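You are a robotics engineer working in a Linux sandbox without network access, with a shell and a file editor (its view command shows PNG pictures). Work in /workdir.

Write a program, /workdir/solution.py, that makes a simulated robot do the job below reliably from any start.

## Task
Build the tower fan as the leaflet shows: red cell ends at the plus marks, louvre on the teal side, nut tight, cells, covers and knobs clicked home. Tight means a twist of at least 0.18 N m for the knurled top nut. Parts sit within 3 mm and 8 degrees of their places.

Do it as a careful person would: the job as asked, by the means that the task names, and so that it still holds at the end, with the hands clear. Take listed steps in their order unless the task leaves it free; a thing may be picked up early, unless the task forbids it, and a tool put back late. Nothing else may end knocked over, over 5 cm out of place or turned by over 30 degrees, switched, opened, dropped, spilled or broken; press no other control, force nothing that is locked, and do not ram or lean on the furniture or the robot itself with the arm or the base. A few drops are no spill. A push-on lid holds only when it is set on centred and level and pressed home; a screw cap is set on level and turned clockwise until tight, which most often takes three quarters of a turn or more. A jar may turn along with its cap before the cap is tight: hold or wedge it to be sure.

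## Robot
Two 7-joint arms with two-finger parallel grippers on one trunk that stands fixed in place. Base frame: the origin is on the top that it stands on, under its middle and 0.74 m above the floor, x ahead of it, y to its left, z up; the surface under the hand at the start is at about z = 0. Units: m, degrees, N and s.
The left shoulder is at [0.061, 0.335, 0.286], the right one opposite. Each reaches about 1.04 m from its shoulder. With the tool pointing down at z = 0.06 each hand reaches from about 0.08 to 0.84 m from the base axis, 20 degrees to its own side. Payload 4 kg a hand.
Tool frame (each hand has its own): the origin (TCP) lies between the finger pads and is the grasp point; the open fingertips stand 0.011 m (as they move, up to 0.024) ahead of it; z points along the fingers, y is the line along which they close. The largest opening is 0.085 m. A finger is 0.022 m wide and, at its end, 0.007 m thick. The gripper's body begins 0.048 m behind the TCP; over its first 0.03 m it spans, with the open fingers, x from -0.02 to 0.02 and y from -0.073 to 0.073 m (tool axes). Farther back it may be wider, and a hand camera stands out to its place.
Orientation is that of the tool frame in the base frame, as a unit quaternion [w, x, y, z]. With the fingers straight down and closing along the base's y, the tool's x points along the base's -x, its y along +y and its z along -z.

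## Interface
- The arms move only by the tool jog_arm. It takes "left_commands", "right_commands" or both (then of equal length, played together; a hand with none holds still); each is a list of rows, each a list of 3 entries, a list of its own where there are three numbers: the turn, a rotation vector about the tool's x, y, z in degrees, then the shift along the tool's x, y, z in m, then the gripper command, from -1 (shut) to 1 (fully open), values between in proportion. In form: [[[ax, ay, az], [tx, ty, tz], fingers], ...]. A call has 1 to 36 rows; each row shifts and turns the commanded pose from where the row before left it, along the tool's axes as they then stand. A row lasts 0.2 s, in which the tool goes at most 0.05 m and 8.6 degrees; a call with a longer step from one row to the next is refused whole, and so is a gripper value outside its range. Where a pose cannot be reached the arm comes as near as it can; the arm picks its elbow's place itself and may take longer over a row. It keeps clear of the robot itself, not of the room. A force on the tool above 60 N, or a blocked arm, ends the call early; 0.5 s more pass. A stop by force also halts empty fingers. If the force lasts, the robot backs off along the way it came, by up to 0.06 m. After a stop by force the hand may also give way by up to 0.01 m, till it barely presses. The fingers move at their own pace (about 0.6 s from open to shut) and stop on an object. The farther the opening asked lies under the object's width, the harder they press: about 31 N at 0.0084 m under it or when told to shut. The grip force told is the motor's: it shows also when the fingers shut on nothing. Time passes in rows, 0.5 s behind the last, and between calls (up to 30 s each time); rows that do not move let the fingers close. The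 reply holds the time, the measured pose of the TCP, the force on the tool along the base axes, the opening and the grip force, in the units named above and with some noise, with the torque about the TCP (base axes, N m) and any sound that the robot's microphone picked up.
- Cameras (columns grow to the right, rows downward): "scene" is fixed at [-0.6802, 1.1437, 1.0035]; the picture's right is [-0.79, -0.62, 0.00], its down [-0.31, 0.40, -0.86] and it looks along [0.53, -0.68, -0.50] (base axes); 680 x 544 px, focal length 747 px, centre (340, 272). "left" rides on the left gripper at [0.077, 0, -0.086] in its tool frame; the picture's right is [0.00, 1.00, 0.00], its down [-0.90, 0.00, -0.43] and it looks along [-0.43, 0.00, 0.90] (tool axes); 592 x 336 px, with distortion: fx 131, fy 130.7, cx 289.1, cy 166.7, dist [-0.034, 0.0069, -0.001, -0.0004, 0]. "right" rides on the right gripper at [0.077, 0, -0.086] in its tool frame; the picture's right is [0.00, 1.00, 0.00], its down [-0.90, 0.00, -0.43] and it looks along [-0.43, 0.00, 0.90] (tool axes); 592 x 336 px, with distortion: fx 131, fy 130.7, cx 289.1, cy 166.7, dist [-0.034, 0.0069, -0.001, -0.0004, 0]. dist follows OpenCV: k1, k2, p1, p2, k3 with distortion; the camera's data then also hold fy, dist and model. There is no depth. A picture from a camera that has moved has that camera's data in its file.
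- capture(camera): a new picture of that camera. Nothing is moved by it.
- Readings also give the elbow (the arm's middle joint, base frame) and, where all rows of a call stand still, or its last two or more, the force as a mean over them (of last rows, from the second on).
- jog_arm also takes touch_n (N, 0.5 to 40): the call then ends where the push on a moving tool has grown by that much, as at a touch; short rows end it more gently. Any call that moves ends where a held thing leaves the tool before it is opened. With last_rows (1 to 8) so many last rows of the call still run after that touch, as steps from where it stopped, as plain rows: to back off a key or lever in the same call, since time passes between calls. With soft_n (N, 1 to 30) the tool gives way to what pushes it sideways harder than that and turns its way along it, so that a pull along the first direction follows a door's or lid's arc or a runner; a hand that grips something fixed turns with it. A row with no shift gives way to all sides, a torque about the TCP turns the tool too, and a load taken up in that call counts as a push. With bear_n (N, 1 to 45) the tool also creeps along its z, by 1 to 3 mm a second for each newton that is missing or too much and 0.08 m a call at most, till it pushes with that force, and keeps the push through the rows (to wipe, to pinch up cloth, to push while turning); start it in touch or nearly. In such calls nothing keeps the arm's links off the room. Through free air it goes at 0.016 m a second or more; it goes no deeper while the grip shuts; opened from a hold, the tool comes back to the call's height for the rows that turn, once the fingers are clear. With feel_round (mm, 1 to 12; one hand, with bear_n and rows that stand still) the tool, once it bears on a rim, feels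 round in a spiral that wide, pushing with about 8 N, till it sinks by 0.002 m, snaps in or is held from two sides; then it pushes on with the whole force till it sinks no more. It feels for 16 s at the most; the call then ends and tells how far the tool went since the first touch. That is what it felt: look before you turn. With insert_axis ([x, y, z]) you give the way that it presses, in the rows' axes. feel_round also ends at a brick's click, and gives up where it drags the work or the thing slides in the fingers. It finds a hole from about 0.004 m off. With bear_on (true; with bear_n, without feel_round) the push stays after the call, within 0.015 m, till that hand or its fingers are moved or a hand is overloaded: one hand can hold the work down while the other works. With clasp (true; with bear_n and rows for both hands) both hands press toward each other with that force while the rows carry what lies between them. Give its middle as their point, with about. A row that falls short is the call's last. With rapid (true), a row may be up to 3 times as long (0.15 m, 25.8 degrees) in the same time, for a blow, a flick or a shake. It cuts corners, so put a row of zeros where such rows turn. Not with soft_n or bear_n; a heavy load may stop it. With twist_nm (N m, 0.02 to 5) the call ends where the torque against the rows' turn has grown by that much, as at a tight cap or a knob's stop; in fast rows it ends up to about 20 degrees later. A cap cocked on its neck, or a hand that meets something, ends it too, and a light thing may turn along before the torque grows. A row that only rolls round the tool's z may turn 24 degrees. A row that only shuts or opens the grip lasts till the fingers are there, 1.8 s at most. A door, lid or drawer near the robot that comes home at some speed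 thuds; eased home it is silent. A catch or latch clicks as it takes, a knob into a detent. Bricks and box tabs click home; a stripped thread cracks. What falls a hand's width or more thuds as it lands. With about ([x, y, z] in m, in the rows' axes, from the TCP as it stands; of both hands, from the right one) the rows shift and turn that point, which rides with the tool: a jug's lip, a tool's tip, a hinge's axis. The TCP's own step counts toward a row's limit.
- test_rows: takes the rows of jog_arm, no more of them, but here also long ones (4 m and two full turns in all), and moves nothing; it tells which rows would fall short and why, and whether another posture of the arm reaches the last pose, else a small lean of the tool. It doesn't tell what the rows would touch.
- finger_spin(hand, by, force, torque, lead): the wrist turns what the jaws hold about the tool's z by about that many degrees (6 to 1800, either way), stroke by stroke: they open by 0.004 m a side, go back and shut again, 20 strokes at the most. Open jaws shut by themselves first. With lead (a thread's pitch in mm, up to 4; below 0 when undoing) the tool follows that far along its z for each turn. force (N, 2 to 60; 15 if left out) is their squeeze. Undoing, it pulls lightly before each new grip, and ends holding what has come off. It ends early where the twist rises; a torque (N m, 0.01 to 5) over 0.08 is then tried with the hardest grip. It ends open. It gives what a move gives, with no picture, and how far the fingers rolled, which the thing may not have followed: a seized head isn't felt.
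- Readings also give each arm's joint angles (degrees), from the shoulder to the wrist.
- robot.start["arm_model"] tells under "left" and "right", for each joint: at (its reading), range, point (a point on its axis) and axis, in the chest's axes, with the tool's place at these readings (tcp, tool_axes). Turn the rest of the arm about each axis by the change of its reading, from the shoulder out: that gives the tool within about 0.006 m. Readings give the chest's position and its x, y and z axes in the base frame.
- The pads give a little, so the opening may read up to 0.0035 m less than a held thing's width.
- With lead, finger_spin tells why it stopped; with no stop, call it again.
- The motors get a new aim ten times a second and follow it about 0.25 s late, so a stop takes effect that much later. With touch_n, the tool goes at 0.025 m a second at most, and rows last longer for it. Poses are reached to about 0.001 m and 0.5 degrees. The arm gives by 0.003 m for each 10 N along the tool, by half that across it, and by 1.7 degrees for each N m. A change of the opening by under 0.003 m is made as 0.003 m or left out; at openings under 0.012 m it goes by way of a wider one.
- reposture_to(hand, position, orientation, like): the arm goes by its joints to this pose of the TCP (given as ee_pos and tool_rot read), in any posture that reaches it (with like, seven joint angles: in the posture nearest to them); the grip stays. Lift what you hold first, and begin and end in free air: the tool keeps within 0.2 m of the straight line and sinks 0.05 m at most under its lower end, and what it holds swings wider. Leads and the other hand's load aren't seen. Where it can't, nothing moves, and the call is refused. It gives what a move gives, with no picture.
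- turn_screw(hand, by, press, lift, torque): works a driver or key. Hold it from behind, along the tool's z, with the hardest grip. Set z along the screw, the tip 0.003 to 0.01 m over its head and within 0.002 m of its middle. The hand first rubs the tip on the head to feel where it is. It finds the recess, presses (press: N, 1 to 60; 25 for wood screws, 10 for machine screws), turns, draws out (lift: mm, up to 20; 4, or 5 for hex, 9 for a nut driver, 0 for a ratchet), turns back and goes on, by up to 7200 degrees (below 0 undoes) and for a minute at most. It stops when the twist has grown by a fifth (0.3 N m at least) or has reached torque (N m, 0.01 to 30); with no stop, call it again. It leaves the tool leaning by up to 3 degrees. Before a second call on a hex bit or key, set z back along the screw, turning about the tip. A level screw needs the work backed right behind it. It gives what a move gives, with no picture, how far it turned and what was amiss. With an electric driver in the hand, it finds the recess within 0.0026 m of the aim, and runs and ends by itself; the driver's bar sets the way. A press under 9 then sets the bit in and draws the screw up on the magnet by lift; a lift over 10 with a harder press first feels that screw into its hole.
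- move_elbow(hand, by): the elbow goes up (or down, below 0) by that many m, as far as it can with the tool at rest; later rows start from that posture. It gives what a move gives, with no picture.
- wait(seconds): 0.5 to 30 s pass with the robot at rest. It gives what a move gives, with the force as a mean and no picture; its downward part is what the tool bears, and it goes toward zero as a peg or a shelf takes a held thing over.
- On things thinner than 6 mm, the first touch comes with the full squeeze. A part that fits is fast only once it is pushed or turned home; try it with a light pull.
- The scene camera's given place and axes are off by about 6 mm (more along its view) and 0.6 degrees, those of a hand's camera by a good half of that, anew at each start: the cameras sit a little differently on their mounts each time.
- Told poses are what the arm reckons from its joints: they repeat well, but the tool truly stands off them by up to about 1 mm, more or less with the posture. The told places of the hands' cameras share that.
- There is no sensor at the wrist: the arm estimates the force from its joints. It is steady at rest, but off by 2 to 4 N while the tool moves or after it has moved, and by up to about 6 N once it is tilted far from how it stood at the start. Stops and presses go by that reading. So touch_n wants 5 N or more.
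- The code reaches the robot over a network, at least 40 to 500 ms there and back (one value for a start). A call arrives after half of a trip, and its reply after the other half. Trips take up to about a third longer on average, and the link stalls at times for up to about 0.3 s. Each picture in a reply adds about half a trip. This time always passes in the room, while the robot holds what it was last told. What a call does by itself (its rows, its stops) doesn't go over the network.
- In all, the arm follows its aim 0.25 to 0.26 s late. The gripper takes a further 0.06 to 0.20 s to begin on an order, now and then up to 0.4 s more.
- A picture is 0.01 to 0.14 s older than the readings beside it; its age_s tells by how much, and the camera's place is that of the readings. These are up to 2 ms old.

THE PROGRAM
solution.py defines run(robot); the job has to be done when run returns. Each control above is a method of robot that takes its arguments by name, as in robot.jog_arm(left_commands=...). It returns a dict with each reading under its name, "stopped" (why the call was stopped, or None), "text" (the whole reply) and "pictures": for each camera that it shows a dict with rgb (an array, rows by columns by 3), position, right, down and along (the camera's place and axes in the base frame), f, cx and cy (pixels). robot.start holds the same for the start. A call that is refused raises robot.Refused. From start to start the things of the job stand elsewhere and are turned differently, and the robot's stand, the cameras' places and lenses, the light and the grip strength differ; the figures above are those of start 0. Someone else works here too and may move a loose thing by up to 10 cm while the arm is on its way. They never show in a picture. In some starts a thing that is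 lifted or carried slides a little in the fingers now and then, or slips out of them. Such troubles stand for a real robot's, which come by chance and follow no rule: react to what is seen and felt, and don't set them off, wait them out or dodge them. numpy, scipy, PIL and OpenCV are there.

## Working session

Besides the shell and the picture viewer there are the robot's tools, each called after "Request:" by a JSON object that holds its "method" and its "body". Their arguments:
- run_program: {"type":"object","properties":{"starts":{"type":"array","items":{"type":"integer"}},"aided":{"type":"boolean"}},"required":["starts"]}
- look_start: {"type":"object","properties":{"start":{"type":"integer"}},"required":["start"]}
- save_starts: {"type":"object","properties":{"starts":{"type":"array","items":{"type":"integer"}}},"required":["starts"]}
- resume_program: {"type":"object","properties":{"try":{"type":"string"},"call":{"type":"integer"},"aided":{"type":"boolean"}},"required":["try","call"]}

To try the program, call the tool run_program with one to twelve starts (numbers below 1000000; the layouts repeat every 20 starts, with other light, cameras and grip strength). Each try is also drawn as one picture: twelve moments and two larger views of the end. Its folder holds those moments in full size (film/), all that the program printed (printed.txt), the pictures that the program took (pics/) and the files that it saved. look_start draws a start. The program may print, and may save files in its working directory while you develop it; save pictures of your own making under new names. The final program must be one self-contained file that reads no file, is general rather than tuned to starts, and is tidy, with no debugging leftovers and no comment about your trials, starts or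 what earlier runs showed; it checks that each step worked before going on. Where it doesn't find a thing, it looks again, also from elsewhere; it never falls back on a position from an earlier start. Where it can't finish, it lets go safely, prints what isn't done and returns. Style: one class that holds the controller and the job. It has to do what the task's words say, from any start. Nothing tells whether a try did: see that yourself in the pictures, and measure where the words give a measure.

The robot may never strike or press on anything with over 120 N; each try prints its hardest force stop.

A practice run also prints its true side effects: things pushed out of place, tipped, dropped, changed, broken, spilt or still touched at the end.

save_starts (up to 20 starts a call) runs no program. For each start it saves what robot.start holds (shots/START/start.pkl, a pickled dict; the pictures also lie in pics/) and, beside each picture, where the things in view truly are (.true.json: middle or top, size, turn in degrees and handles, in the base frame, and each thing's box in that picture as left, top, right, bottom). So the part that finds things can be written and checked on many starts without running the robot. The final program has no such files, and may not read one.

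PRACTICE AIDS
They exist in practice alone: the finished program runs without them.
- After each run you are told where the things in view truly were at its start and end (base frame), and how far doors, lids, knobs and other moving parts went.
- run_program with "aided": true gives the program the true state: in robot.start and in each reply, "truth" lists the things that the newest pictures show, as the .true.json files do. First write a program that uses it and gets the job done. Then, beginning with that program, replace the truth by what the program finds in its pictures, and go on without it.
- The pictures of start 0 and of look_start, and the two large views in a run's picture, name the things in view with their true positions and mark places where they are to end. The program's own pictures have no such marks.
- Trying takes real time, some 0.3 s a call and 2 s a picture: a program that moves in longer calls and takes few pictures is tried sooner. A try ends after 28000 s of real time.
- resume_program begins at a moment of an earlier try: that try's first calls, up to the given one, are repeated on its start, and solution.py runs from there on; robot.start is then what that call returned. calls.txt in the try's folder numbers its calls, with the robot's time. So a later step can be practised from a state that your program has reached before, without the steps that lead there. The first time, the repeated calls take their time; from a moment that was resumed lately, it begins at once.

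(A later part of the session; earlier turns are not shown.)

Request:
{"method": "run_program", "body": {"starts": [40,41,43,44,45,46,47,48,49,55,56,57], "aided": true}}

```text
start 40: the program ran to its end; ended at 1528 s after 671 calls; force stops 0; side effects: none; picture: runs/014_start40/film.png
truly, at the start (base frame, m): tower base middle [0.22, -0.071, 0.076], turned -7.0 degrees; ring motor middle [0.385, 0.344, 0.009], turned -140.0 degrees; top plate middle [0.217, -0.279, 0.011], turned 166.0 degrees; impeller drum middle [0.277, 0.064, 0.016], turned -124.0 degrees; impeller drum middle [0.063, 0.144, 0.016], turned -135.0 degrees; impeller drum middle [-0.006, 0.133, 0.016], turned 167.0 degrees; grooved side middle [0.37, -0.24, 0.065], turned 73.0 degrees; grooved side middle [0.356, -0.287, 0.065], turned -107.0 degrees; slatted louvre middle [0.312, -0.359, 0.065], turned -107.0 degrees; intake mesh middle [0.358, -0.373, 0.065], turned -107.0 degrees; knurled top nut middle [-0.033, -0.267, 0.01], turned 121.0 degrees; tower cell middle [0.175, 0.058, 0.009], turned 162.0 degrees; cell cover middle [0.146, 0.205, 0.011], turned -108.0 degrees; fluted knob middle [-0.048, -0.35, 0.007], turned 39.0 degrees; tower cell middle [0.279, 0.227, 0.009], turned -133.0 degrees; cell cover middle [0.195, 0.339, 0.011], turned -65.0 degrees
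truly, at the end (base frame, m): tower base middle [0.221, -0.071, 0.076], turned -7.0 degrees; top plate middle [0.221, -0.071, 0.137], turned 173.0 degrees; grooved side middle [0.192, -0.068, 0.073], turned 173.0 degrees; grooved side middle [0.25, -0.075, 0.073], turned -7.0 degrees; slatted louvre middle [0.219, -0.093, 0.073], turned -7.0 degrees; knurled top nut middle [0.221, -0.071, 0.15], turned 91.0 degrees; cell cover middle [0.227, -0.026, 0.025], turned -7.0 degrees; fluted knob middle [0.195, -0.068, 0.147], turned -88.0 degrees; cell cover middle [0.216, -0.117, 0.025], turned -7.0 degrees; fluted knob middle [0.247, -0.074, 0.147], turned -108.0 degrees; carton of drums middle [0.543, 0.525, 0.055], turned -92.0 degrees; carton of covers middle [0.549, -0.515, 0.055], turned -88.0 degrees; carton of louvres middle [0.543, -0.325, 0.085], turned -89.0 degrees; carton of ring motors middle [0.549, 0.335, 0.07], turned -91.0 degrees; slotted block middle [0.348, -0.311, 0.012], turned -107.0 degrees

start 41: the program ran to its end; ended at 1225 s after 485 calls; force stops 0; side effects: tf knob0 is still touched; picture: runs/014_start41/film.png
truly, at the start (base frame, m): tower base middle [0.074, -0.168, 0.076], turned -153.0 degrees; ring motor middle [0.324, -0.15, 0.009], turned -136.0 degrees; top plate middle [0.325, -0.528, 0.011], turned 105.0 degrees; impeller drum middle [0.24, -0.17, 0.016], turned 32.0 degrees; impeller drum middle [0.35, 0.228, 0.016], turned 168.0 degrees; grooved side middle [0.333, -0.268, 0.065], turned 77.0 degrees; grooved side middle [0.321, -0.317, 0.065], turned -103.0 degrees; slatted louvre middle [0.282, -0.391, 0.065], turned -103.0 degrees; intake mesh middle [0.328, -0.402, 0.065], turned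 -103.0 degrees; knurled top nut middle [0.216, -0.273, 0.01], turned -161.0 degrees; tower cell middle [0.143, 0.027, 0.009], turned 124.0 degrees; cell cover middle [0.141, 0.159, 0.011], turned -16.0 degrees; tower cell middle [0.327, 0.101, 0.009], turned 76.0 degrees; cell cover middle [0.243, 0.302, 0.011], turned -68.0 degrees; fluted knob middle [0.177, -0.506, 0.007], turned -78.0 degrees; tower fan leaflet middle [0.549, -0.036, 0.133], turned -86.0 degrees
truly, at the end (base frame, m): tower base middle [0.08, -0.165, 0.076], turned -156.0 degrees; top plate middle [0.08, -0.165, 0.137], turned -156.0 degrees; grooved side middle [0.107, -0.154, 0.073], turned 24.0 degrees; grooved side middle [0.053, -0.177, 0.073], turned -156.0 degrees; slatted louvre middle [0.071, -0.145, 0.073], turned 24.0 degrees; knurled top nut middle [0.08, -0.165, 0.15], turned 134.0 degrees; cell cover middle [0.061, -0.123, 0.025], turned 24.0 degrees; fluted knob middle [0.333, -0.502, 0.38], turned 164.0 degrees; cell cover middle [0.099, -0.207, 0.025], turned 24.0 degrees; fluted knob middle [0.056, -0.176, 0.147], turned -130.0 degrees; carton of louvres middle [0.543, -0.375, 0.085], turned -89.0 degrees; carton of drums middle [0.543, 0.475, 0.055], turned -92.0 degrees; carton of covers middle [0.549, -0.565, 0.055], turned -88.0 degrees; slotted block middle [0.315, -0.341, 0.012], turned -103.0 degrees

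start 43: the program ran to its end; ended at 728 s after 302 calls; force stops 0; side effects: none; picture: runs/014_start43/film.png
truly, at the start (base frame, m): tower base middle [0.333, -0.246, 0.076], turned 179.0 degrees; ring motor middle [0.353, -0.04, 0.009], turned -158.0 degrees; top plate middle [0.18, -0.319, 0.011], turned 9.0 degrees; impeller drum middle [0.213, -0.221, 0.016], turned 39.0 degrees; impeller drum middle [0.26, 0.084, 0.016], turned 115.0 degrees; impeller drum middle [0.126, -0.078, 0.016], turned -84.0 degrees; grooved side middle [0.31, -0.367, 0.065], turned 108.0 degrees; grooved side middle [0.326, -0.415, 0.065], turned -72.0 degrees; slatted louvre middle [0.331, -0.498, 0.065], turned -72.0 degrees; intake mesh middle [0.377, -0.483, 0.065], turned -72.0 degrees; knurled top nut middle [0.15, -0.469, 0.01], turned -52.0 degrees; tower cell middle [0.272, -0.066, 0.009], turned 5.0 degrees; cell cover middle [0.105, 0.128, 0.011], turned 114.0 degrees; fluted knob middle [0.209, -0.581, 0.007], turned -178.0 degrees; tower cell middle [0.219, 0.032, 0.009], turned 178.0 degrees; cell cover middle [0.351, 0.172, 0.011], turned 97.0 degrees
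truly, at the end (base frame, m): tower base middle [0.342, -0.226, 0.076], turned 179.0 degrees; ring motor middle [0.353, -0.04, 0.009], turned -158.0 degrees; top plate middle [0.18, -0.319, 0.011], turned 9.0 degrees; impeller drum middle [0.213, -0.221, 0.016], turned 39.0 degrees; impeller drum middle [0.26, 0.084, 0.016], turned 115.0 degrees; impeller drum middle [0.126, -0.078, 0.016], turned -84.0 degrees; grooved side middle [0.31, -0.367, 0.065], turned 108.0 degrees; grooved side middle [0.326, -0.415, 0.065], turned -72.0 degrees; slatted louvre middle [0.331, -0.498, 0.065], turned -72.0 degrees; intake mesh middle [0.377, -0.483, 0.065], turned -72.0 degrees; knurled top nut middle [0.15, -0.469, 0.01], turned -52.0 degrees; tower cell middle [0.349, -0.13, 0.009], turned 2.0 degrees; cell cover middle [0.105, 0.128, 0.011], turned 114.0 degrees; fluted knob middle [0.209, -0.581, 0.007], turned -178.0 degrees; tower cell middle [0.342, -0.181, 0.023], turned 179.0 degrees; cell cover middle [0.351, 0.172, 0.011], turned 97.0 degrees

start 44: the program ran to its end; ended at 1041 s after 457 calls; force stops 0; side effects: none; picture: runs/014_start44/film.png
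truly, at the start (base frame, m): tower base middle [0.217, -0.185, 0.076], turned 169.0 degrees; ring motor middle [0.367, -0.19, 0.009], turned -141.0 degrees; top plate middle [0.074, -0.567, 0.011], turned -121.0 degrees; impeller drum middle [0.342, 0.206, 0.016], turned -101.0 degrees; impeller drum middle [0.215, 0.324, 0.016], turned -114.0 degrees; impeller drum middle [0.421, 0.381, 0.016], turned -134.0 degrees; grooved side middle [0.35, -0.328, 0.065], turned 119.0 degrees; grooved side middle [0.374, -0.372, 0.065], turned -61.0 degrees; slatted louvre middle [0.394, -0.453, 0.065], turned -61.0 degrees; intake mesh middle [0.436, -0.43, 0.065], turned -61.0 degrees; knurled top nut middle [0.122, -0.382, 0.01], turned -11.0 degrees; cell cover middle [0.282, 0.109, 0.011], turned -105.0 degrees; fluted knob middle [0.18, -0.45, 0.007], turned -158.0 degrees; tower cell middle [0.244, -0.007, 0.009], turned -99.0 degrees; cell cover middle [0.2, 0.193, 0.011], turned -52.0 degrees; fluted knob middle [0.279, -0.437, 0.007], turned 161.0 degrees
truly, at the end (base frame, m): tower base middle [0.219, -0.186, 0.076], turned 169.0 degrees; ring motor middle [0.218, -0.186, 0.023], turned -164.0 degrees; top plate middle [0.219, -0.185, 0.137], turned -11.0 degrees; impeller drum middle [0.219, -0.186, 0.048], turned -8.0 degrees; impeller drum middle [0.218, -0.185, 0.08], turned -20.0 degrees; impeller drum middle [0.218, -0.186, 0.112], turned 80.0 degrees; grooved side middle [0.19, -0.18, 0.073], turned 169.0 degrees; grooved side middle [0.247, -0.192, 0.073], turned -11.0 degrees; intake mesh middle [0.214, -0.208, 0.073], turned 169.0 degrees; knurled top nut middle [0.219, -0.186, 0.15], turned 171.0 degrees; cell cover middle [0.21, -0.231, 0.025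], turned 170.0 degrees; fluted knob middle [0.244, -0.19, 0.147], turned 130.0 degrees; cell cover middle [0.227, -0.14, 0.025], turned -11.0 degrees; fluted knob middle [0.193, -0.18, 0.147], turned 136.0 degrees; slotted block middle [0.386, -0.394, 0.012], turned -61.0 degrees; carton of louvres middle [0.593, -0.425, 0.085], turned -89.0 degrees

start 45: the program ran to its end; ended at 646 s after 306 calls; force stops 0; side effects: none; picture: runs/014_start45/film.png
truly, at the start (base frame, m): tower base middle [0.16, 0.014, 0.076], turned 119.0 degrees; ring motor middle [0.28, -0.05, 0.009], turned -89.0 degrees; top plate middle [0.16, -0.164, 0.011], turned -119.0 degrees; impeller drum middle [0.388, 0.131, 0.016], turned 65.0 degrees; impeller drum middle [0.37, -0.18, 0.016], turned -60.0 degrees; impeller drum middle [0.345, 0.286, 0.016], turned 161.0 degrees; grooved side middle [0.344, -0.267, 0.065], turned 86.0 degrees; grooved side middle [0.34, -0.317, 0.065], turned -94.0 degrees; slatted louvre middle [0.313, -0.396, 0.065], turned -94.0 degrees; intake mesh middle [0.361, -0.4, 0.065], turned -94.0 degrees; knurled top nut middle [0.253, -0.371, 0.01], turned -131.0 degrees; tower cell middle [0.086, 0.157, 0.009], turned -98.0 degrees; cell cover middle [0.227, 0.156, 0.011], turned -99.0 degrees; fluted knob middle [0.139, -0.462, 0.007], turned 146.0 degrees; tower cell middle [0.288, 0.127, 0.009], turned 73.0 degrees; cell cover middle [0.222, 0.278, 0.011], turned 120.0 degrees
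truly, at the end (base frame, m): tower base middle [0.16, 0.014, 0.076], turned 119.0 degrees; ring motor middle [0.28, -0.05, 0.009], turned -89.0 degrees; top plate middle [0.16, -0.164, 0.011], turned -119.0 degrees; impeller drum middle [0.388, 0.131, 0.016], turned 65.0 degrees; impeller drum middle [0.37, -0.18, 0.016], turned -60.0 degrees; impeller drum middle [0.345, 0.286, 0.016], turned 161.0 degrees; grooved side middle [0.344, -0.267, 0.065], turned 86.0 degrees; grooved side middle [0.34, -0.317, 0.065], turned -94.0 degrees; slatted louvre middle [0.313, -0.396, 0.065], turned -94.0 degrees; intake mesh middle [0.361, -0.4, 0.065], turned -94.0 degrees; knurled top nut middle [0.253, -0.371, 0.01], turned -131.0 degrees; tower cell middle [0.315, 0.059, 0.009], turned 150.0 degrees; cell cover middle [0.227, 0.156, 0.011], turned -99.0 degrees; fluted knob middle [0.139, -0.462, 0.007], turned 146.0 degrees; tower cell middle [0.2, 0.036, 0.023], turned 119.0 degrees; cell cover middle [0.222, 0.278, 0.011], turned 120.0 degrees

start 46: the program ran to its end; ended at 1014 s after 427 calls; force stops 0; side effects: none; picture: runs/014_start46/film.png
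truly, at the start (base frame, m): tower base middle [0.257, -0.153, 0.076], turned -140.0 degrees; ring motor middle [0.111, -0.25, 0.009], turned -169.0 degrees; top plate middle [0.423, -0.318, 0.011], turned -97.0 degrees; impeller drum middle [0.048, -0.098, 0.016], turned 157.0 degrees; impeller drum middle [0.318, -0.326, 0.016], turned -70.0 degrees; impeller drum middle [0.262, 0.065, 0.016], turned 16.0 degrees; grooved side middle [0.349, -0.449, 0.065], turned 110.0 degrees; grooved side middle [0.366, -0.496, 0.065], turned -70.0 degrees; slatted louvre middle [0.373, -0.58, 0.065], turned -70.0 degrees; intake mesh middle [0.418, -0.564, 0.065], turned -70.0 degrees; knurled top nut middle [0.255, -0.472, 0.01], turned -151.0 degrees; tower cell middle [0.149, 0.031, 0.009], turned 106.0 degrees; cell cover middle [0.1, 0.177, 0.011], turned 26.0 degrees; fluted knob middle [0.176, -0.452, 0.007], turned -135.0 degrees; tower cell middle [0.391, -0.032, 0.009], turned -129.0 degrees; cell cover middle [0.343, 0.134, 0.011], turned -72.0 degrees
truly, at the end (base frame, m): tower base middle [0.262, -0.15, 0.076], turned -137.0 degrees; ring motor middle [0.262, -0.15, 0.023], turned -82.0 degrees; top plate middle [0.262, -0.151, 0.137], turned -137.0 degrees; impeller drum middle [0.262, -0.15, 0.112], turned -159.0 degrees; impeller drum middle [0.262, -0.15, 0.048], turned -117.0 degrees; impeller drum middle [0.262, -0.15, 0.08], turned 75.0 degrees; grooved side middle [0.241, -0.17, 0.073], turned -137.0 degrees; grooved side middle [0.283, -0.13, 0.073], turned 43.0 degrees; slatted louvre middle [0.247, -0.134, 0.073], turned 43.0 degrees; intake mesh middle [0.277, -0.167, 0.073], turned 43.0 degrees; knurled top nut middle [0.262, -0.15, 0.15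], turned -171.0 degrees; cell cover middle [0.231, -0.117, 0.025], turned 44.0 degrees; fluted knob middle [0.243, -0.168, 0.147], turned -167.0 degrees; cell cover middle [0.294, -0.184, 0.025], turned 43.0 degrees; fluted knob middle [0.281, -0.133, 0.147], turned 158.0 degrees; slotted block middle [0.374, -0.52, 0.012], turned -70.0 degrees

start 47: the program ran to its end; ended at 1153 s after 462 calls; force stops 0; side effects: none; picture: runs/014_start47/film.png
truly, at the start (base frame, m): tower base middle [0.155, -0.185, 0.076], turned 18.0 degrees; ring motor middle [0.095, 0.009, 0.009], turned -162.0 degrees; top plate middle [0.231, -0.489, 0.011], turned 23.0 degrees; impeller drum middle [0.433, -0.056, 0.016], turned 64.0 degrees; impeller drum middle [0.295, -0.145, 0.016], turned -177.0 degrees; impeller drum middle [0.271, 0.239, 0.016], turned -128.0 degrees; grooved side middle [0.365, -0.287, 0.065], turned 93.0 degrees; grooved side middle [0.367, -0.337, 0.065], turned -87.0 degrees; slatted louvre middle [0.35, -0.419, 0.065], turned -87.0 degrees; intake mesh middle [0.398, -0.417, 0.065], turned -87.0 degrees; knurled top nut middle [0.071, -0.462, 0.01], turned -73.0 degrees; tower cell middle [0.158, -0.039, 0.009], turned -68.0 degrees; cell cover middle [0.194, 0.149, 0.011], turned 83.0 degrees; tower cell middle [0.24, -0.055, 0.009], turned -129.0 degrees; cell cover middle [0.326, 0.113, 0.011], turned 101.0 degrees; fluted knob middle [0.259, -0.696, 0.007], turned 116.0 degrees
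truly, at the end (base frame, m): tower base middle [0.156, -0.184, 0.076], turned 18.0 degrees; top plate middle [0.156, -0.184, 0.137], turned 18.0 degrees; impeller drum middle [0.156, -0.184, 0.08], turned 7.0 degrees; impeller drum middle [0.156, -0.184, 0.048], turned 157.0 degrees; grooved side middle [0.184, -0.176, 0.073], turned 18.0 degrees; grooved side middle [0.129, -0.193, 0.073], turned -162.0 degrees; slatted louvre middle [0.163, -0.206, 0.073], turned 18.0 degrees; intake mesh middle [0.149, -0.163, 0.073], turned -162.0 degrees; knurled top nut middle [0.156, -0.184, 0.15], turned -97.0 degrees; cell cover middle [0.142, -0.141, 0.025], turned -163.0 degrees; fluted knob middle [0.131, -0.192, 0.147], turned -147.0 degrees; cell cover middle [0.17, -0.228, 0.025], turned -163.0 degrees; fluted knob middle [0.181, -0.176, 0.147], turned 133.0 degrees; carton of louvres middle [0.593, -0.525, 0.085], turned -89.0 degrees; slotted block middle [0.369, -0.362, 0.012], turned -87.0 degrees; carton of trim rings middle [0.599, 0.555, 0.055], turned -88.0 degrees

start 48: the program ran to its end; ended at 711 s after 351 calls; force stops 2, the hardest at 86 N; side effects: tf side0 is still touched; picture: runs/014_start48/film.png
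truly, at the start (base frame, m): tower base middle [0.395, -0.262, 0.076], turned -162.0 degrees; ring motor middle [0.381, -0.069, 0.009], turned 136.0 degrees; top plate middle [0.117, -0.18, 0.011], turned -91.0 degrees; impeller drum middle [0.158, -0.051, 0.016], turned 166.0 degrees; impeller drum middle [0.374, 0.095, 0.016], turned 161.0 degrees; impeller drum middle [0.111, 0.105, 0.016], turned 80.0 degrees; grooved side middle [0.343, -0.398, 0.065], turned 84.0 degrees; grooved side middle [0.337, -0.447, 0.065], turned -96.0 degrees; slatted louvre middle [0.307, -0.526, 0.065], turned -96.0 degrees; intake mesh middle [0.354, -0.531, 0.065], turned -96.0 degrees; knurled top nut middle [0.167, -0.496, 0.01], turned -175.0 degrees; tower cell middle [0.253, -0.141, 0.009], turned 94.0 degrees; cell cover middle [0.116, 0.183, 0.011], turned 131.0 degrees; fluted knob middle [0.252, -0.596, 0.007], turned 152.0 degrees; tower cell middle [0.306, -0.109, 0.009], turned -107.0 degrees; cell cover middle [0.394, 0.232, 0.011], turned -2.0 degrees
truly, at the end (base frame, m): tower base middle [0.391, -0.256, 0.076], turned -162.0 degrees; ring motor middle [0.392, -0.256, 0.023], turned 111.0 degrees; top plate middle [0.117, -0.18, 0.011], turned -91.0 degrees; impeller drum middle [0.392, -0.256, 0.048], turned -147.0 degrees; impeller drum middle [0.392, -0.256, 0.112], turned 120.0 degrees; impeller drum middle [0.392, -0.256, 0.08], turned 143.0 degrees; grooved side middle [0.329, -0.499, 0.385], turned 150.0 degrees; grooved side middle [0.337, -0.447, 0.065], turned -96.0 degrees; slatted louvre middle [0.307, -0.526, 0.065], turned -96.0 degrees; intake mesh middle [0.354, -0.531, 0.065], turned -96.0 degrees; knurled top nut middle [0.167, -0.496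, 0.01], turned -175.0 degrees; cell cover middle [0.377, -0.212, 0.025], turned 18.0 degrees; fluted knob middle [0.252, -0.596, 0.007], turned 152.0 degrees; cell cover middle [0.406, -0.3, 0.025], turned -162.0 degrees; fluted knob middle [0.214, -0.7, 0.007], turned 106.0 degrees; slotted block middle [0.334, -0.472, 0.012], turned -96.0 degrees

start 49: the program ran to its end; ended at 1032 s after 428 calls; force stops 0; side effects: none; picture: runs/014_start49/film.png
truly, at the start (base frame, m): tower base middle [0.198, -0.208, 0.076], turned 67.0 degrees; ring motor middle [0.41, -0.155, 0.009], turned 159.0 degrees; top plate middle [0.221, -0.413, 0.011], turned 4.0 degrees; impeller drum middle [0.253, 0.093, 0.016], turned -1.0 degrees; impeller drum middle [0.048, 0.155, 0.016], turned -73.0 degrees; impeller drum middle [0.36, 0.27, 0.016], turned 121.0 degrees; grooved side middle [0.402, -0.336, 0.065], turned 63.0 degrees; grooved side middle [0.379, -0.381, 0.065], turned -117.0 degrees; slatted louvre middle [0.323, -0.443, 0.065], turned -117.0 degrees; intake mesh middle [0.366, -0.465, 0.065], turned -117.0 degrees; knurled top nut middle [0.207, -0.531, 0.01], turned -54.0 degrees; tower cell middle [0.086, -0.087, 0.009], turned 21.0 degrees; cell cover middle [0.138, 0.063, 0.011], turned -39.0 degrees; fluted knob middle [0.261, -0.574, 0.007], turned 96.0 degrees; tower cell middle [0.236, -0.04, 0.009], turned -116.0 degrees; cell cover middle [0.274, 0.179, 0.011], turned 90.0 degrees
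truly, at the end (base frame, m): tower base middle [0.204, -0.204, 0.076], turned 64.0 degrees; top plate middle [0.204, -0.204, 0.137], turned 64.0 degrees; impeller drum middle [0.204, -0.204, 0.048], turned 47.0 degrees; impeller drum middle [0.204, -0.204, 0.08], turned -24.0 degrees; impeller drum middle [0.203, -0.204, 0.112], turned -132.0 degrees; grooved side middle [0.217, -0.178, 0.073], turned 63.0 degrees; grooved side middle [0.191, -0.23, 0.073], turned -116.0 degrees; slatted louvre middle [0.224, -0.214, 0.073], turned -117.0 degrees; intake mesh middle [0.184, -0.194, 0.073], turned -117.0 degrees; knurled top nut middle [0.204, -0.204, 0.15], turned -32.0 degrees; cell cover middle [0.245, -0.224, 0.025], turned 63.0 degrees; fluted knob middle [0.215, -0.18, 0.147], turned 161.0 degrees; cell cover middle [0.162, -0.183, 0.025], turned -116.0 degrees; fluted knob middle [0.192, -0.227, 0.147], turned 36.0 degrees; slotted block middle [0.368, -0.403, 0.012], turned -117.0 degrees; carton of louvres middle [0.593, -0.525, 0.085], turned -89.0 degrees

start 55: the program ran to its end; ended at 1992 s after 805 calls; force stops 0; side effects: tf knob1 is still touched; picture: runs/014_start55/film.png
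truly, at the start (base frame, m): tower base middle [0.202, -0.027, 0.076], turned -96.0 degrees; ring motor middle [0.261, 0.423, 0.009], turned -168.0 degrees; top plate middle [0.059, -0.452, 0.011], turned 85.0 degrees; impeller drum middle [0.066, 0.14, 0.016], turned -33.0 degrees; impeller drum middle [0.42, 0.093, 0.016], turned 82.0 degrees; impeller drum middle [0.342, 0.344, 0.016], turned 164.0 degrees; grooved side middle [0.313, -0.171, 0.065], turned 120.0 degrees; grooved side middle [0.337, -0.214, 0.065], turned -60.0 degrees; slatted louvre middle [0.359, -0.295, 0.065], turned -60.0 degrees; intake mesh middle [0.4, -0.272, 0.065], turned -60.0 degrees; knurled top nut middle [0.234, -0.214, 0.01], turned -102.0 degrees; tower cell middle [0.332, 0.11, 0.009], turned 8.0 degrees; cell cover middle [0.224, 0.199, 0.011], turned -18.0 degrees; fluted knob middle [0.259, -0.388, 0.007], turned 55.0 degrees; tower cell middle [0.311, 0.177, 0.009], turned -79.0 degrees; cell cover middle [0.196, 0.328, 0.011], turned -107.0 degrees
truly, at the end (base frame, m): tower base middle [0.203, -0.034, 0.076], turned -97.0 degrees; top plate middle [0.203, -0.034, 0.137], turned -97.0 degrees; grooved side middle [0.199, -0.063, 0.073], turned -97.0 degrees; grooved side middle [0.206, -0.006, 0.073], turned 83.0 degrees; slatted louvre middle [0.181, -0.031, 0.073], turned 83.0 degrees; intake mesh middle [0.225, -0.037, 0.073], turned 83.0 degrees; knurled top nut middle [0.203, -0.034, 0.15], turned -133.0 degrees; cell cover middle [0.157, -0.029, 0.025], turned 83.0 degrees; fluted knob middle [0.259, -0.388, 0.007], turned 55.0 degrees; cell cover middle [0.249, -0.04, 0.025], turned 83.0 degrees; fluted knob middle [0.332, -0.499, 0.383], turned -165.0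 degrees; carton of drums middle [0.593, 0.525, 0.055], turned -92.0 degrees; carton of covers middle [0.599, -0.515, 0.055], turned -88.0 degrees; carton of louvres middle [0.593, -0.325, 0.085], turned -89.0 degrees

start 56: the program ran to its end; ended at 1431 s after 623 calls; force stops 0; side effects: none; picture: runs/014_start56/film.png
truly, at the start (base frame, m): tower base middle [0.19, -0.077, 0.076], turned 86.0 degrees; ring motor middle [0.342, 0.161, 0.009], turned -9.0 degrees; top plate middle [0.347, -0.214, 0.011], turned 72.0 degrees; impeller drum middle [0.19, 0.056, 0.016], turned 38.0 degrees; impeller drum middle [0.367, 0.066, 0.016], turned -89.0 degrees; impeller drum middle [0.085, 0.147, 0.016], turned 177.0 degrees; grooved side middle [0.383, -0.336, 0.065], turned 68.0 degrees; grooved side middle [0.364, -0.383, 0.065], turned -112.0 degrees; slatted louvre middle [0.313, -0.449, 0.065], turned -112.0 degrees; intake mesh middle [0.358, -0.468, 0.065], turned -112.0 degrees; knurled top nut middle [-0.031, -0.326, 0.01], turned -33.0 degrees; tower cell middle [0.198, 0.131, 0.009], turned -15.0 degrees; cell cover middle [0.201, 0.208, 0.011], turned 121.0 degrees; fluted knob middle [0.137, -0.33, 0.007], turned -130.0 degrees; tower cell middle [0.315, -0.019, 0.009], turned 103.0 degrees; cell cover middle [0.371, 0.291, 0.011], turned -97.0 degrees
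truly, at the end (base frame, m): tower base middle [0.192, -0.079, 0.076], turned 88.0 degrees; top plate middle [0.192, -0.079, 0.137], turned 88.0 degrees; grooved side middle [0.194, -0.05, 0.073], turned 88.0 degrees; grooved side middle [0.191, -0.108, 0.073], turned -92.0 degrees; slatted louvre middle [0.215, -0.08, 0.073], turned -92.0 degrees; knurled top nut middle [0.192, -0.079, 0.15], turned 57.0 degrees; cell cover middle [0.238, -0.081, 0.025], turned -92.0 degrees; fluted knob middle [0.193, -0.052, 0.148], turned 122.0 degrees; cell cover middle [0.146, -0.077, 0.025], turned -93.0 degrees; fluted knob middle [0.191, -0.105, 0.147], turned -56.0 degrees; slotted block middle [0.354, -0.406, 0.012], turned -112.0 degrees; carton of louvres middle [0.593, -0.425, 0.085], turned -89.0 degrees; carton of drums middle [0.593, 0.425, 0.055], turned -92.0 degrees

start 57: the program ran to its end; ended at 1230 s after 511 calls; force stops 0; side effects: tf roof is still touched; picture: runs/014_start57/film.png
truly, at the start (base frame, m): tower base middle [0.378, -0.202, 0.076], turned -17.0 degrees; ring motor middle [0.264, -0.091, 0.009], turned 166.0 degrees; top plate middle [0.382, -0.52, 0.011], turned 32.0 degrees; impeller drum middle [0.219, 0.168, 0.016], turned 43.0 degrees; impeller drum middle [0.351, 0.019, 0.016], turned -164.0 degrees; impeller drum middle [0.129, -0.024, 0.016], turned -151.0 degrees; grooved side middle [0.275, -0.428, 0.065], turned 85.0 degrees; grooved side middle [0.27, -0.478, 0.065], turned -95.0 degrees; slatted louvre middle [0.242, -0.556, 0.065], turned -95.0 degrees; intake mesh middle [0.289, -0.561, 0.065], turned -95.0 degrees; tower cell middle [0.203, -0.217, 0.009], turned -42.0 degrees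; cell cover middle [0.122, 0.128, 0.011], turned -72.0 degrees; tower cell middle [0.206, 0.002, 0.009], turned -60.0 degrees; cell cover middle [0.282, 0.092, 0.011], turned 91.0 degrees; fluted knob middle [0.245, -0.648, 0.007], turned -50.0 degrees; carton of louvres middle [0.593, -0.525, 0.085], turned -89.0 degrees
truly, at the end (base frame, m): tower base middle [0.377, -0.202, 0.076], turned -17.0 degrees; top plate middle [0.331, -0.501, 0.387], turned 150.0 degrees; impeller drum middle [0.378, -0.202, 0.112], turned 85.0 degrees; impeller drum middle [0.377, -0.202, 0.048], turned -152.0 degrees; impeller drum middle [0.377, -0.202, 0.08], turned -74.0 degrees; grooved side middle [0.347, -0.193, 0.073], turned 163.0 degrees; grooved side middle [0.454, -0.222, 0.031], turned 162.0 degrees; slatted louvre middle [0.368, -0.224, 0.095], turned 161.0 degrees; intake mesh middle [0.386, -0.179, 0.073], turned -13.0 degrees; knurled top nut middle [0.132, -0.469, 0.01], turned -17.0 degrees; cell cover middle [0.391, -0.158, 0.025], turned 164.0 degrees; cell cover middle [0.364, -0.246, 0.025], turned -17.0 degrees; fluted knob middle [0.245, -0.648, 0.007], turned -50.0 degrees; slotted block middle [0.268, -0.502, 0.012], turned -95.0 degrees; carton of louvres middle [0.593, -0.525, 0.085], turned -89.0 degrees; carton of trim rings middle [0.599, 0.555, 0.055], turned -88.0 degrees
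```

```bash
cd /workdir && cat > rep.sh <<'EOF'
#!/bin/bash
# rep.sh RUN : setbacks per start
for d in runs/$1_start*; do echo "--- $d"; grep -E "^[a-zA-Z]|LOST|REFUSED|Error|force on the tool" $d/log.txt | grep -v "^==" | cut -c1-${2:-170}; done
EOF
chmod +x rep.sh; ./rep.sh 014
```

```text
--- runs/014_start40
  LOST 142 jog_arm [169.0, 144.0, 153.0] after 10.9 s  heard: thud stopped in row 9 (right hand): the held thing left the to
second cover: the cover has left the fingers
ring motor: the right hand fell short
  LOST 516 jog_arm [-36.0, -266.0, 80.0] after 7.2 s  stopped in row 4 (left hand): the held thing left the tool; the comma
nut: the nut has left the fingers
END 671 1527.9
--- runs/014_start41
first side: the first side does not go in
  REFUSED 465 jog_arm [0] None knob jog_arm was refused: 42 is not a number from 0.5 to 40
second knob: jog_arm was refused: 42 is not a number from 0.5 to 40
  REFUSED 480 jog_arm [0] None knob jog_arm was refused: 42 is not a number from 0.5 to 40
second knob: jog_arm was refused: 42 is not a number from 0.5 to 40
second knob: there is no way to put the knob down
second knob: there is no way to put the knob down
Not done: second knob
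END 485 1224.5
--- runs/014_start43
first cell: the cell is not where it was
second cell: the cell cannot be reached
second cell: the cell cannot be reached
second cell: the cell cannot be reached
second cell: the cell cannot be reached
Not done: second cell, first cover, second cover, ring motor, first drum, second drum, third drum, first side, second side, louvre, mesh, top plate, nut, first knob, seco
END 302 728.2
--- runs/014_start44
END 457 1041.1
--- runs/014_start45
second cell: no grip suits the second cell
second cell: no grip suits the second cell
second cell: no grip suits the second cell
second cell: no grip suits the second cell
Not done: second cell, first cover, second cover, ring motor, first drum, second drum, third drum, first side, second side, louvre, mesh, top plate, nut, first knob, seco
END 306 646.2
--- runs/014_start46
END 427 1013.8
--- runs/014_start47
END 462 1152.7
--- runs/014_start48
  # 290 jog_arm {} [377.9, -260.7, 215.3] z 163.5 F [1.0, -0.1, 3.8] Tz -0.03 w 0.0552 |  stops so far: 1, the hardest at 62 N stopped in row 5 (right hand): the force on
first side: the right hand was stopped: stopped in row 5 (right hand): the force on the tool passed its limit at 62 N (the readings are from after the stop); the commande
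  # 296 jog_arm {} [373.5, -261.6, 209.6] z 163.8 F [2.1, -2.6, -1.6] Tz 0.16 w 0.0552 |  stops so far: 2, the hardest at 86 N stopped in row 7 (right hand): the force on
first side: the right hand was stopped: stopped in row 7 (right hand): the force on the tool passed its limit at 86 N (the readings are from after the stop); the commande
first side: the rack is not to be seen
first side: the rack is not to be seen
Not done: first side, second side, louvre, mesh, top plate, nut, first knob, second knob
END 351 710.6
--- runs/014_start49
END 428 1032.3
--- runs/014_start55
  REFUSED 82 jog_arm [0] None cell jog_arm was refused: 42 is not a number from 0.5 to 40
first cell: jog_arm was refused: 42 is not a number from 0.5 to 40
  REFUSED 100 jog_arm [0] None cell jog_arm was refused: 42 is not a number from 0.5 to 40
first cell: jog_arm was refused: 42 is not a number from 0.5 to 40
  LOST 103 jog_arm [299.0, -51.0, 259.0] after 79.8 s  heard: thud stopped in row 5 (left hand): the held thing left the too
first cell: the cell has left the fingers
  LOST 207 jog_arm [181.0, 111.0, 152.0] after 11.0 s  heard: thud stopped in row 6 (right hand): the held thing left the to
first cover: the cover has left the fingers
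  LOST 560 reposture_to [193.0, -221.0, 175.0] after 14.9 s stopped (left hand): the held thing left the tool; the commanded pose 
first knob: the knob has left the fingers
first knob: the first knob does not go in
  REFUSED 716 jog_arm [0] None knob jog_arm was refused: 42 is not a number from 0.5 to 40
first knob: jog_arm was refused: 42 is not a number from 0.5 to 40
  REFUSED 803 jog_arm [0] None knob jog_arm was refused: 42 is not a number from 0.5 to 40
first knob: jog_arm was refused: 42 is not a number from 0.5 to 40
Not done: first knob, second knob
END 805 1991.6
--- runs/014_start56
nut: the left arm finds no free way
  REFUSED 519 jog_arm [0] None knob jog_arm was refused: 42 is not a number from 0.5 to 40
second knob: jog_arm was refused: 42 is not a number from 0.5 to 40
  REFUSED 534 jog_arm [0] None knob jog_arm was refused: 42 is not a number from 0.5 to 40
second knob: jog_arm was refused: 42 is not a number from 0.5 to 40
END 623 1430.4
--- runs/014_start57
top plate: the top plate does not go in
top plate: the top plate does not go in
top plate: the base is not to be seen
top plate: the top plate does not go in
Not done: top plate, nut, first knob, second knob
END 511 1230.3
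```

```bash
cd /workdir && for s in 41 56; do echo "--- $s"; sed -n '/== first knob/,$p' runs/014_start$s/log.txt | grep -v things | cut -c1-200 | sed 's/jog_arm//; s/tilt/t/g' | head -48; done
```

```text
--- 41
== first knob call 415 clock 1093.3 cpu 53
  aim 419 knob [0.69] [0.72] moved [-0.4, 0.4, -0.0] err [0.6, -1.8, -0.0] yaw 0 t 0.0/0
  grasp left pitch -36 [178.0, -508.0, 7.0]
  hold 428 [0.4, 0.43] 26 moved [-1.3, 0.2, -0.7] [-0.1, -0.0, 0.0] err [0.0, -0.9, 0.7] yaw 0 t 0.3/0 | nominal [0.5, -0.4, -0.6] yaw 0 t 0.3/0
  tower 428 0.76 299 moved [1.3, -0.3, -0.2] err [0.8, -1.3, 0.9] yaw -0.1 t 0.0/0
  hold 431 [0.49, 0.5] 18 moved [-1.4, 0.3, -0.7] [-0.1, 0.0, 0.0] err [-0.4, -1.6, 0.7] yaw 0 t 0.2/0 | nominal [0.1, -1.1, -0.7] yaw 0 t 0.2/0
  tower 431 0.71 325 moved [-0.0, -0.3, 0.2] err [0.8, -1.6, 1.1] yaw -0.1 t 0.0/0
  home 147.6
  # 433  {'touch_n': 8} [66.3, -172.0, 175.6] z 155.2 F [-0.4, -0.5, 1.2] Tz 0.22 w 0.0156 |  TOUCH
  # 434  {'bear_n': 12, 'feel_round': 4} [63.6, -172.1, 168.9] z 148.6 F [1.3, -0.8, 2.4] Tz 0.02 w 0.0156 |  the left tool went since the first touch: [-0.0029, -0.0002, -0.0065] stopped in ro
  # 435  {'touch_n': 8} [63.5, -172.3, 168.9] z 148.6 F [0.8, -0.9, 2.3] Tz 0.01 w 0.0156 | 
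  # 436  {'touch_n': 30} [63.2, -172.6, 165.6] z 145.4 F [0.3, 5.3, 28.4] Tz 0.05 w 0.0156 |  heard: snap
  # 437  {} [63.2, -172.7, 165.7] z 145.4 F [0.0, 1.8, 14.8] Tz 0.06 w 0.0156 | 
  tower 441 0.73 293 moved [0.1, -0.1, 0.1] err [0.9, -1.7, 1.3] yaw -0.1 t 0.0/0
== second knob call 441 clock 1143.5 cpu 55
  aim 447 knob [0.59] [0.67] moved [-0.1, 0.7, -0.0] err [0.9, 0.4, -0.0] yaw 0 t 0.0/0
  grasp right pitch -36 [99.0, -433.0, 7.0]
  hold 455 [0.54, 0.55] 25 moved [-0.8, -0.1, -0.1] [0.1, 0.0, -0.0] err [0.1, -0.0, 1.0] yaw 0 t 0.1/0 | nominal [0.7, 0.1, 0.5] yaw 0 t 0.1/0
  tower 455 0.7 280 moved [0.0, 1.1, -0.5] err [1.0, -0.6, 0.7] yaw 0.0 t 0.0/0
  hold 458 [0.61, 0.64] 26 moved [-0.7, 0.0, -0.7] [-0.0, -0.1, 0.0] err [0.9, -0.2, 0.6] yaw 0 t 0.2/0 | nominal [1.1, -0.1, -0.4] yaw 0 t 0.2/0
  tower 458 0.75 269 moved [0.0, 0.2, -0.2] err [1.0, -0.4, 0.6] yaw 0.0 t 0.0/0
  home 147.1
  # 460  {'touch_n': 8} [110.9, -151.6, 170.8] z 149.4 F [2.7, -1.1, 4.9] Tz -0.43 w 0.0156 | 
  # 461  {'touch_n': 30} [111.2, -151.4, 165.8] z 144.4 F [-0.4, -0.3, 0.1] Tz -0.16 w 0.0156 |  TOUCH
  # 462  {} [111.1, -151.6, 165.9] z 144.5 F [0.9, 1.8, -1.5] Tz -0.11 w 0.0156 | 
  # 463  {'touch_n': 36} [111.0, -151.5, 167.0] z 145.6 F [1.4, -1.4, 3.1] Tz -0.38 w 0.0156 |  TOUCH
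  # 464  {} [111.0, -151.5, 167.0] z 145.6 F [1.3, -1.3, 3.1] Tz -0.4 w 0.0156 | 
  REFUSED 465  [0] None knob jog_arm was refused: 42 is not a number from 0.5 to 40
second knob:  was refused: 42 is not a number from 0.5 to 40
  RECOVER 465
  hold 470 [0.34, 0.55] 25 moved [-3.0, -0.1, -2.8] [0.0, 1.4, 0.0] err [0.5, 0.2, -0.4] yaw 0 t 1.7/1 | nominal [1.3, 0.4, -4.4] yaw 0 t 0.4/1
  tower 470 0.74 280 moved [0.3, -0.1, -0.0] err [1.3, -0.5, 0.6] yaw -0.1 t 0.0/0
  hold 473 [0.52, 0.52] 24 moved [0.1, 0.2, 0.0] [-0.1, -0.0, -0.0] err [0.7, -0.1, 0.3] yaw 0 t 0.2/1 | nominal [1.3, 0.3, -3.7] yaw 0 t 1.5/1
  tower 473 0.71 259 moved [-0.2, 0.1, -0.0] err [1.1, -0.5, 0.5] yaw 0.1 t 0.0/0
  home 147.0
  # 475  {'touch_n': 8} [112.0, -151.3, 166.8] z 148.6 F [1.5, -1.8, 2.8] Tz -0.33 w 0.0156 | 
  # 476  {'touch_n': 30} [112.1, -151.1, 166.8] z 148.7 F [0.3, -1.8, 2.9] Tz -0.37 w 0.0156 |  TOUCH
  # 477  {} [112.0, -151.3, 166.8] z 148.6 F [0.2, -0.5, 1.9] Tz -0.29 w 0.0156 | 
  # 478  {'touch_n': 36} [112.1, -151.2, 166.8] z 148.6 F [0.7, -3.5, 1.5] Tz -0.47 w 0.0156 |  TOUCH
  # 479  {} [112.1, -151.3, 166.8] z 148.6 F [0.6, -3.7, 1.6] Tz -0.47 w 0.0156 | 
  REFUSED 480  [0] None knob jog_arm was refused: 42 is not a number from 0.5 to 40
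second knob:  was refused: 42 is not a number from 0.5 to 40
  RECOVER 480
second knob: there is no way to put the knob down
  RECOVER 482
second knob: there is no way to put the knob down
Not done: second knob
END 485 1224.5
--- 56
== first knob call 463 clock 1096.1 cpu 67
  aim 468 knob [0.57] [0.65] moved [0.2, -1.2, -0.0] err [1.1, -1.4, 0.0] yaw 0 t 0.0/0
  grasp left pitch -24 [138.0, -331.0, 7.0]
  hold 477 [0.71, 0.74] 20 moved [-1.5, 0.1, -0.5] [-0.0, -0.0, 0.0] err [0.9, 0.2, -0.9] yaw 0 t 0.2/0 | nominal [1.0, -0.9, -1.9] yaw 0 t 0.2/0
  tower 477 0.69 278 moved [0.7, -0.5, 0.1] err [0.5, -0.6, 0.7] yaw -0.3 t 0.0/0
  hold 480 [0.66, 0.73] 17 moved [-1.5, 0.1, -0.5] [-0.0, -0.0, 0.0] err [1.0, 0.6, -0.1] yaw 0 t 0.1/0 | nominal [1.0, -0.6, -1.2] yaw 0 t 0.2/0
  tower 480 0.63 296 moved [-0.0, 0.1, -0.1] err [0.4, -0.4, 0.5] yaw -0.3 t 0.0/0
  home 147.0
  # 482  {'touch_n': 8} [192.0, -58.8, 174.9] z 153.6 F [-1.0, -1.3, 2.9] Tz -0.18 w 0.0155 |  TOUCH
  # 483  {'bear_n': 12, 'feel_round': 4} [191.9, -56.5, 169.3] z 148.0 F [-0.9, 0.0, 4.6] Tz -0.28 w 0.0155 |  the left tool went since the first touch: [-0.0002, 0.0028, -0.0058] stopped in ro
  # 484  {'touch_n': 8} [191.9, -56.5, 169.3] z 148.0 F [-1.0, 0.1, 4.5] Tz -0.27 w 0.0155 | 
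  # 485  {'touch_n': 30} [191.9, -56.6, 166.2] z 144.9 F [-2.6, 6.4, 33.1] Tz -0.33 w 0.0155 | 
  # 486  {} [192.0, -56.8, 166.3] z 145.0 F [-1.7, 2.6, 16.3] Tz -0.27 w 0.0155 | 
  # 487  {'touch_n': 36} [192.2, -57.0, 165.9] z 144.6 F [-3.5, 8.3, 43.9] Tz -0.27 w 0.0155 |  heard: snap
  # 488  {} [192.2, -56.9, 166.0] z 144.7 F [-1.1, 2.1, 19.8] Tz -0.28 w 0.0155 | 
  # 489  {} [192.2, -57.1, 167.5] z 146.2 F [-0.3, -1.6, 2.2] Tz -0.22 w 0.0215 |  heard: pop
  tower 492 0.68 285 moved [0.1, -0.2, -0.1] err [0.6, -0.7, 0.4] yaw -0.3 t 0.0/0
== second knob call 492 clock 1156.4 cpu 69
  aim 498 knob [0.73] [0.73] moved [-0.4, 1.7, -0.0] err [170.1, -487.2, -141.0] yaw 0 t 0.0/0
  grasp right pitch -24 [363.0, -537.0, 7.0]
  hold 507 [0.71, 0.71] 21 moved [-1.0, 0.1, -0.4] [-0.0, -0.1, 0.0] err [-2.4, -52.8, 39.6] yaw 0 t 0.4/0 | nominal [-2.4, -52.0, 38.8] yaw 0 t 0.4/0
  tower 507 0.71 315 moved [-0.7, 0.8, 0.5] err [-0.1, 0.1, 1.0] yaw -0.2 t 0.0/0
  hold 510 [0.71, 0.7] 17 moved [-1.1, 0.0, -0.4] [-0.0, -0.0, 0.0] err [-3.2, -50.7, 14.3] yaw 0 t 0.3/0 | nominal [-3.2, -49.9, 13.5] yaw 0 t 0.3/0
  tower 510 0.74 326 moved [0.1, -0.1, 0.4] err [-0.0, -0.0, 1.4] yaw -0.0 t 0.0/0
  home 147.9
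  # 512  {'touch_n': 8} [189.2, -94.5, 176.8] z 154.6 F [-3.0, -1.6, 1.7] Tz 0.24 w 0.0155 |  TOUCH
  # 513  {'bear_n': 12, 'feel_round': 4} [191.9, -97.1, 172.0] z 149.9 F [-0.8, 0.2, 8.3] Tz 0.18 w 0.0155 |  the right tool went since the first touch: [0.0027, -0.003, -0.0047]
  # 514  {'touch_n': 8} [191.9, -97.1, 172.0] z 149.9 F [-0.6, 0.1, 10.6] Tz 0.17 w 0.0155 | 
  # 515  {'touch_n': 30} [191.7, -97.9, 166.7] z 144.6 F [-2.6, -0.2, 2.7] Tz 0.36 w 0.0155 |  TOUCH
  # 516  {} [191.6, -97.7, 166.7] z 144.6 F [-0.4, -1.6, 2.6] Tz 0.38 w 0.0155 | 
  # 517  {'touch_n': 36} [191.4, -97.9, 166.8] z 144.7 F [-3.2, -0.7, 3.4] Tz 0.33 w 0.0155 |  TOUCH
  # 518  {} [191.3, -97.8, 166.8] z 144.7 F [-1.4, -1.6, 2.7] Tz 0.34 w 0.0155 | 
  REFUSED 519  [0] None knob jog_arm was refused: 42 is not a number from 0.5 to 40
second knob:  was refused: 42 is not a number from 0.5 to 40
  RECOVER 519
  hold 524 [0.07, 0.46] 22 moved [-7.4, -0.0, -2.0] [0.0, -13.2, -0.0] err [-4.7, -52.8, 43.3] yaw 0 t 13.1/0 | nominal [-4.3, -46.9, 38.4] yaw 0 t 0.1/0
  tower 524 0.73 313 moved [1.1, -3.4, -0.6] err [0.1, -0.4, 0.8] yaw -0.3 t 0.0/0
  hold 527 [0.74, 0.75] 18 moved [0.3, -0.2, 0.3] [0.1, -0.0, 0.0] err [-1.8, -51.1, 14.1] yaw 0 t 0.4/0 | nominal [-1.4, -44.5, 11.0] yaw 0 t 13.3/0
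  tower 527 0.74 285 moved [0.2, -0.4, -0.3] err [0.3, -0.8, 0.5] yaw -0.3 t 0.0/0
  home 147.0
  # 529  {'touch_n': 8} [191.0, -99.2, 170.7] z 149.7 F [-0.6, -4.5, 3.7] Tz 0.15 w 0.0155 |  TOUCH
  # 530  {'touch_n': 30} [190.7, -99.4, 166.1] z 145.1 F [-1.7, -3.8, 3.1] Tz 0.11 w 0.0152 |  TOUCH
  # 531  {} [190.7, -99.2, 166.1] z 145.1 F [-1.8, -3.6, 3.3] Tz 0.11 w 0.0152 | 
  # 532  {'touch_n': 36} [190.8, -99.4, 165.6] z 144.6 F [-2.8, -2.8, 3.8] Tz 0.15 w 0.0152 |  TOUCH
  # 533  {} [190.6, -99.1, 165.6] z 144.6 F [-3.1, -4.5, 4.0] Tz 0.16 w 0.0152 | 
  REFUSED 534  [0] None knob jog_arm was refused: 42 is not a number from 0.5 to 40
second knob:  was refused: 42 is not a number from 0.5 to 40
  RECOVER 534
```

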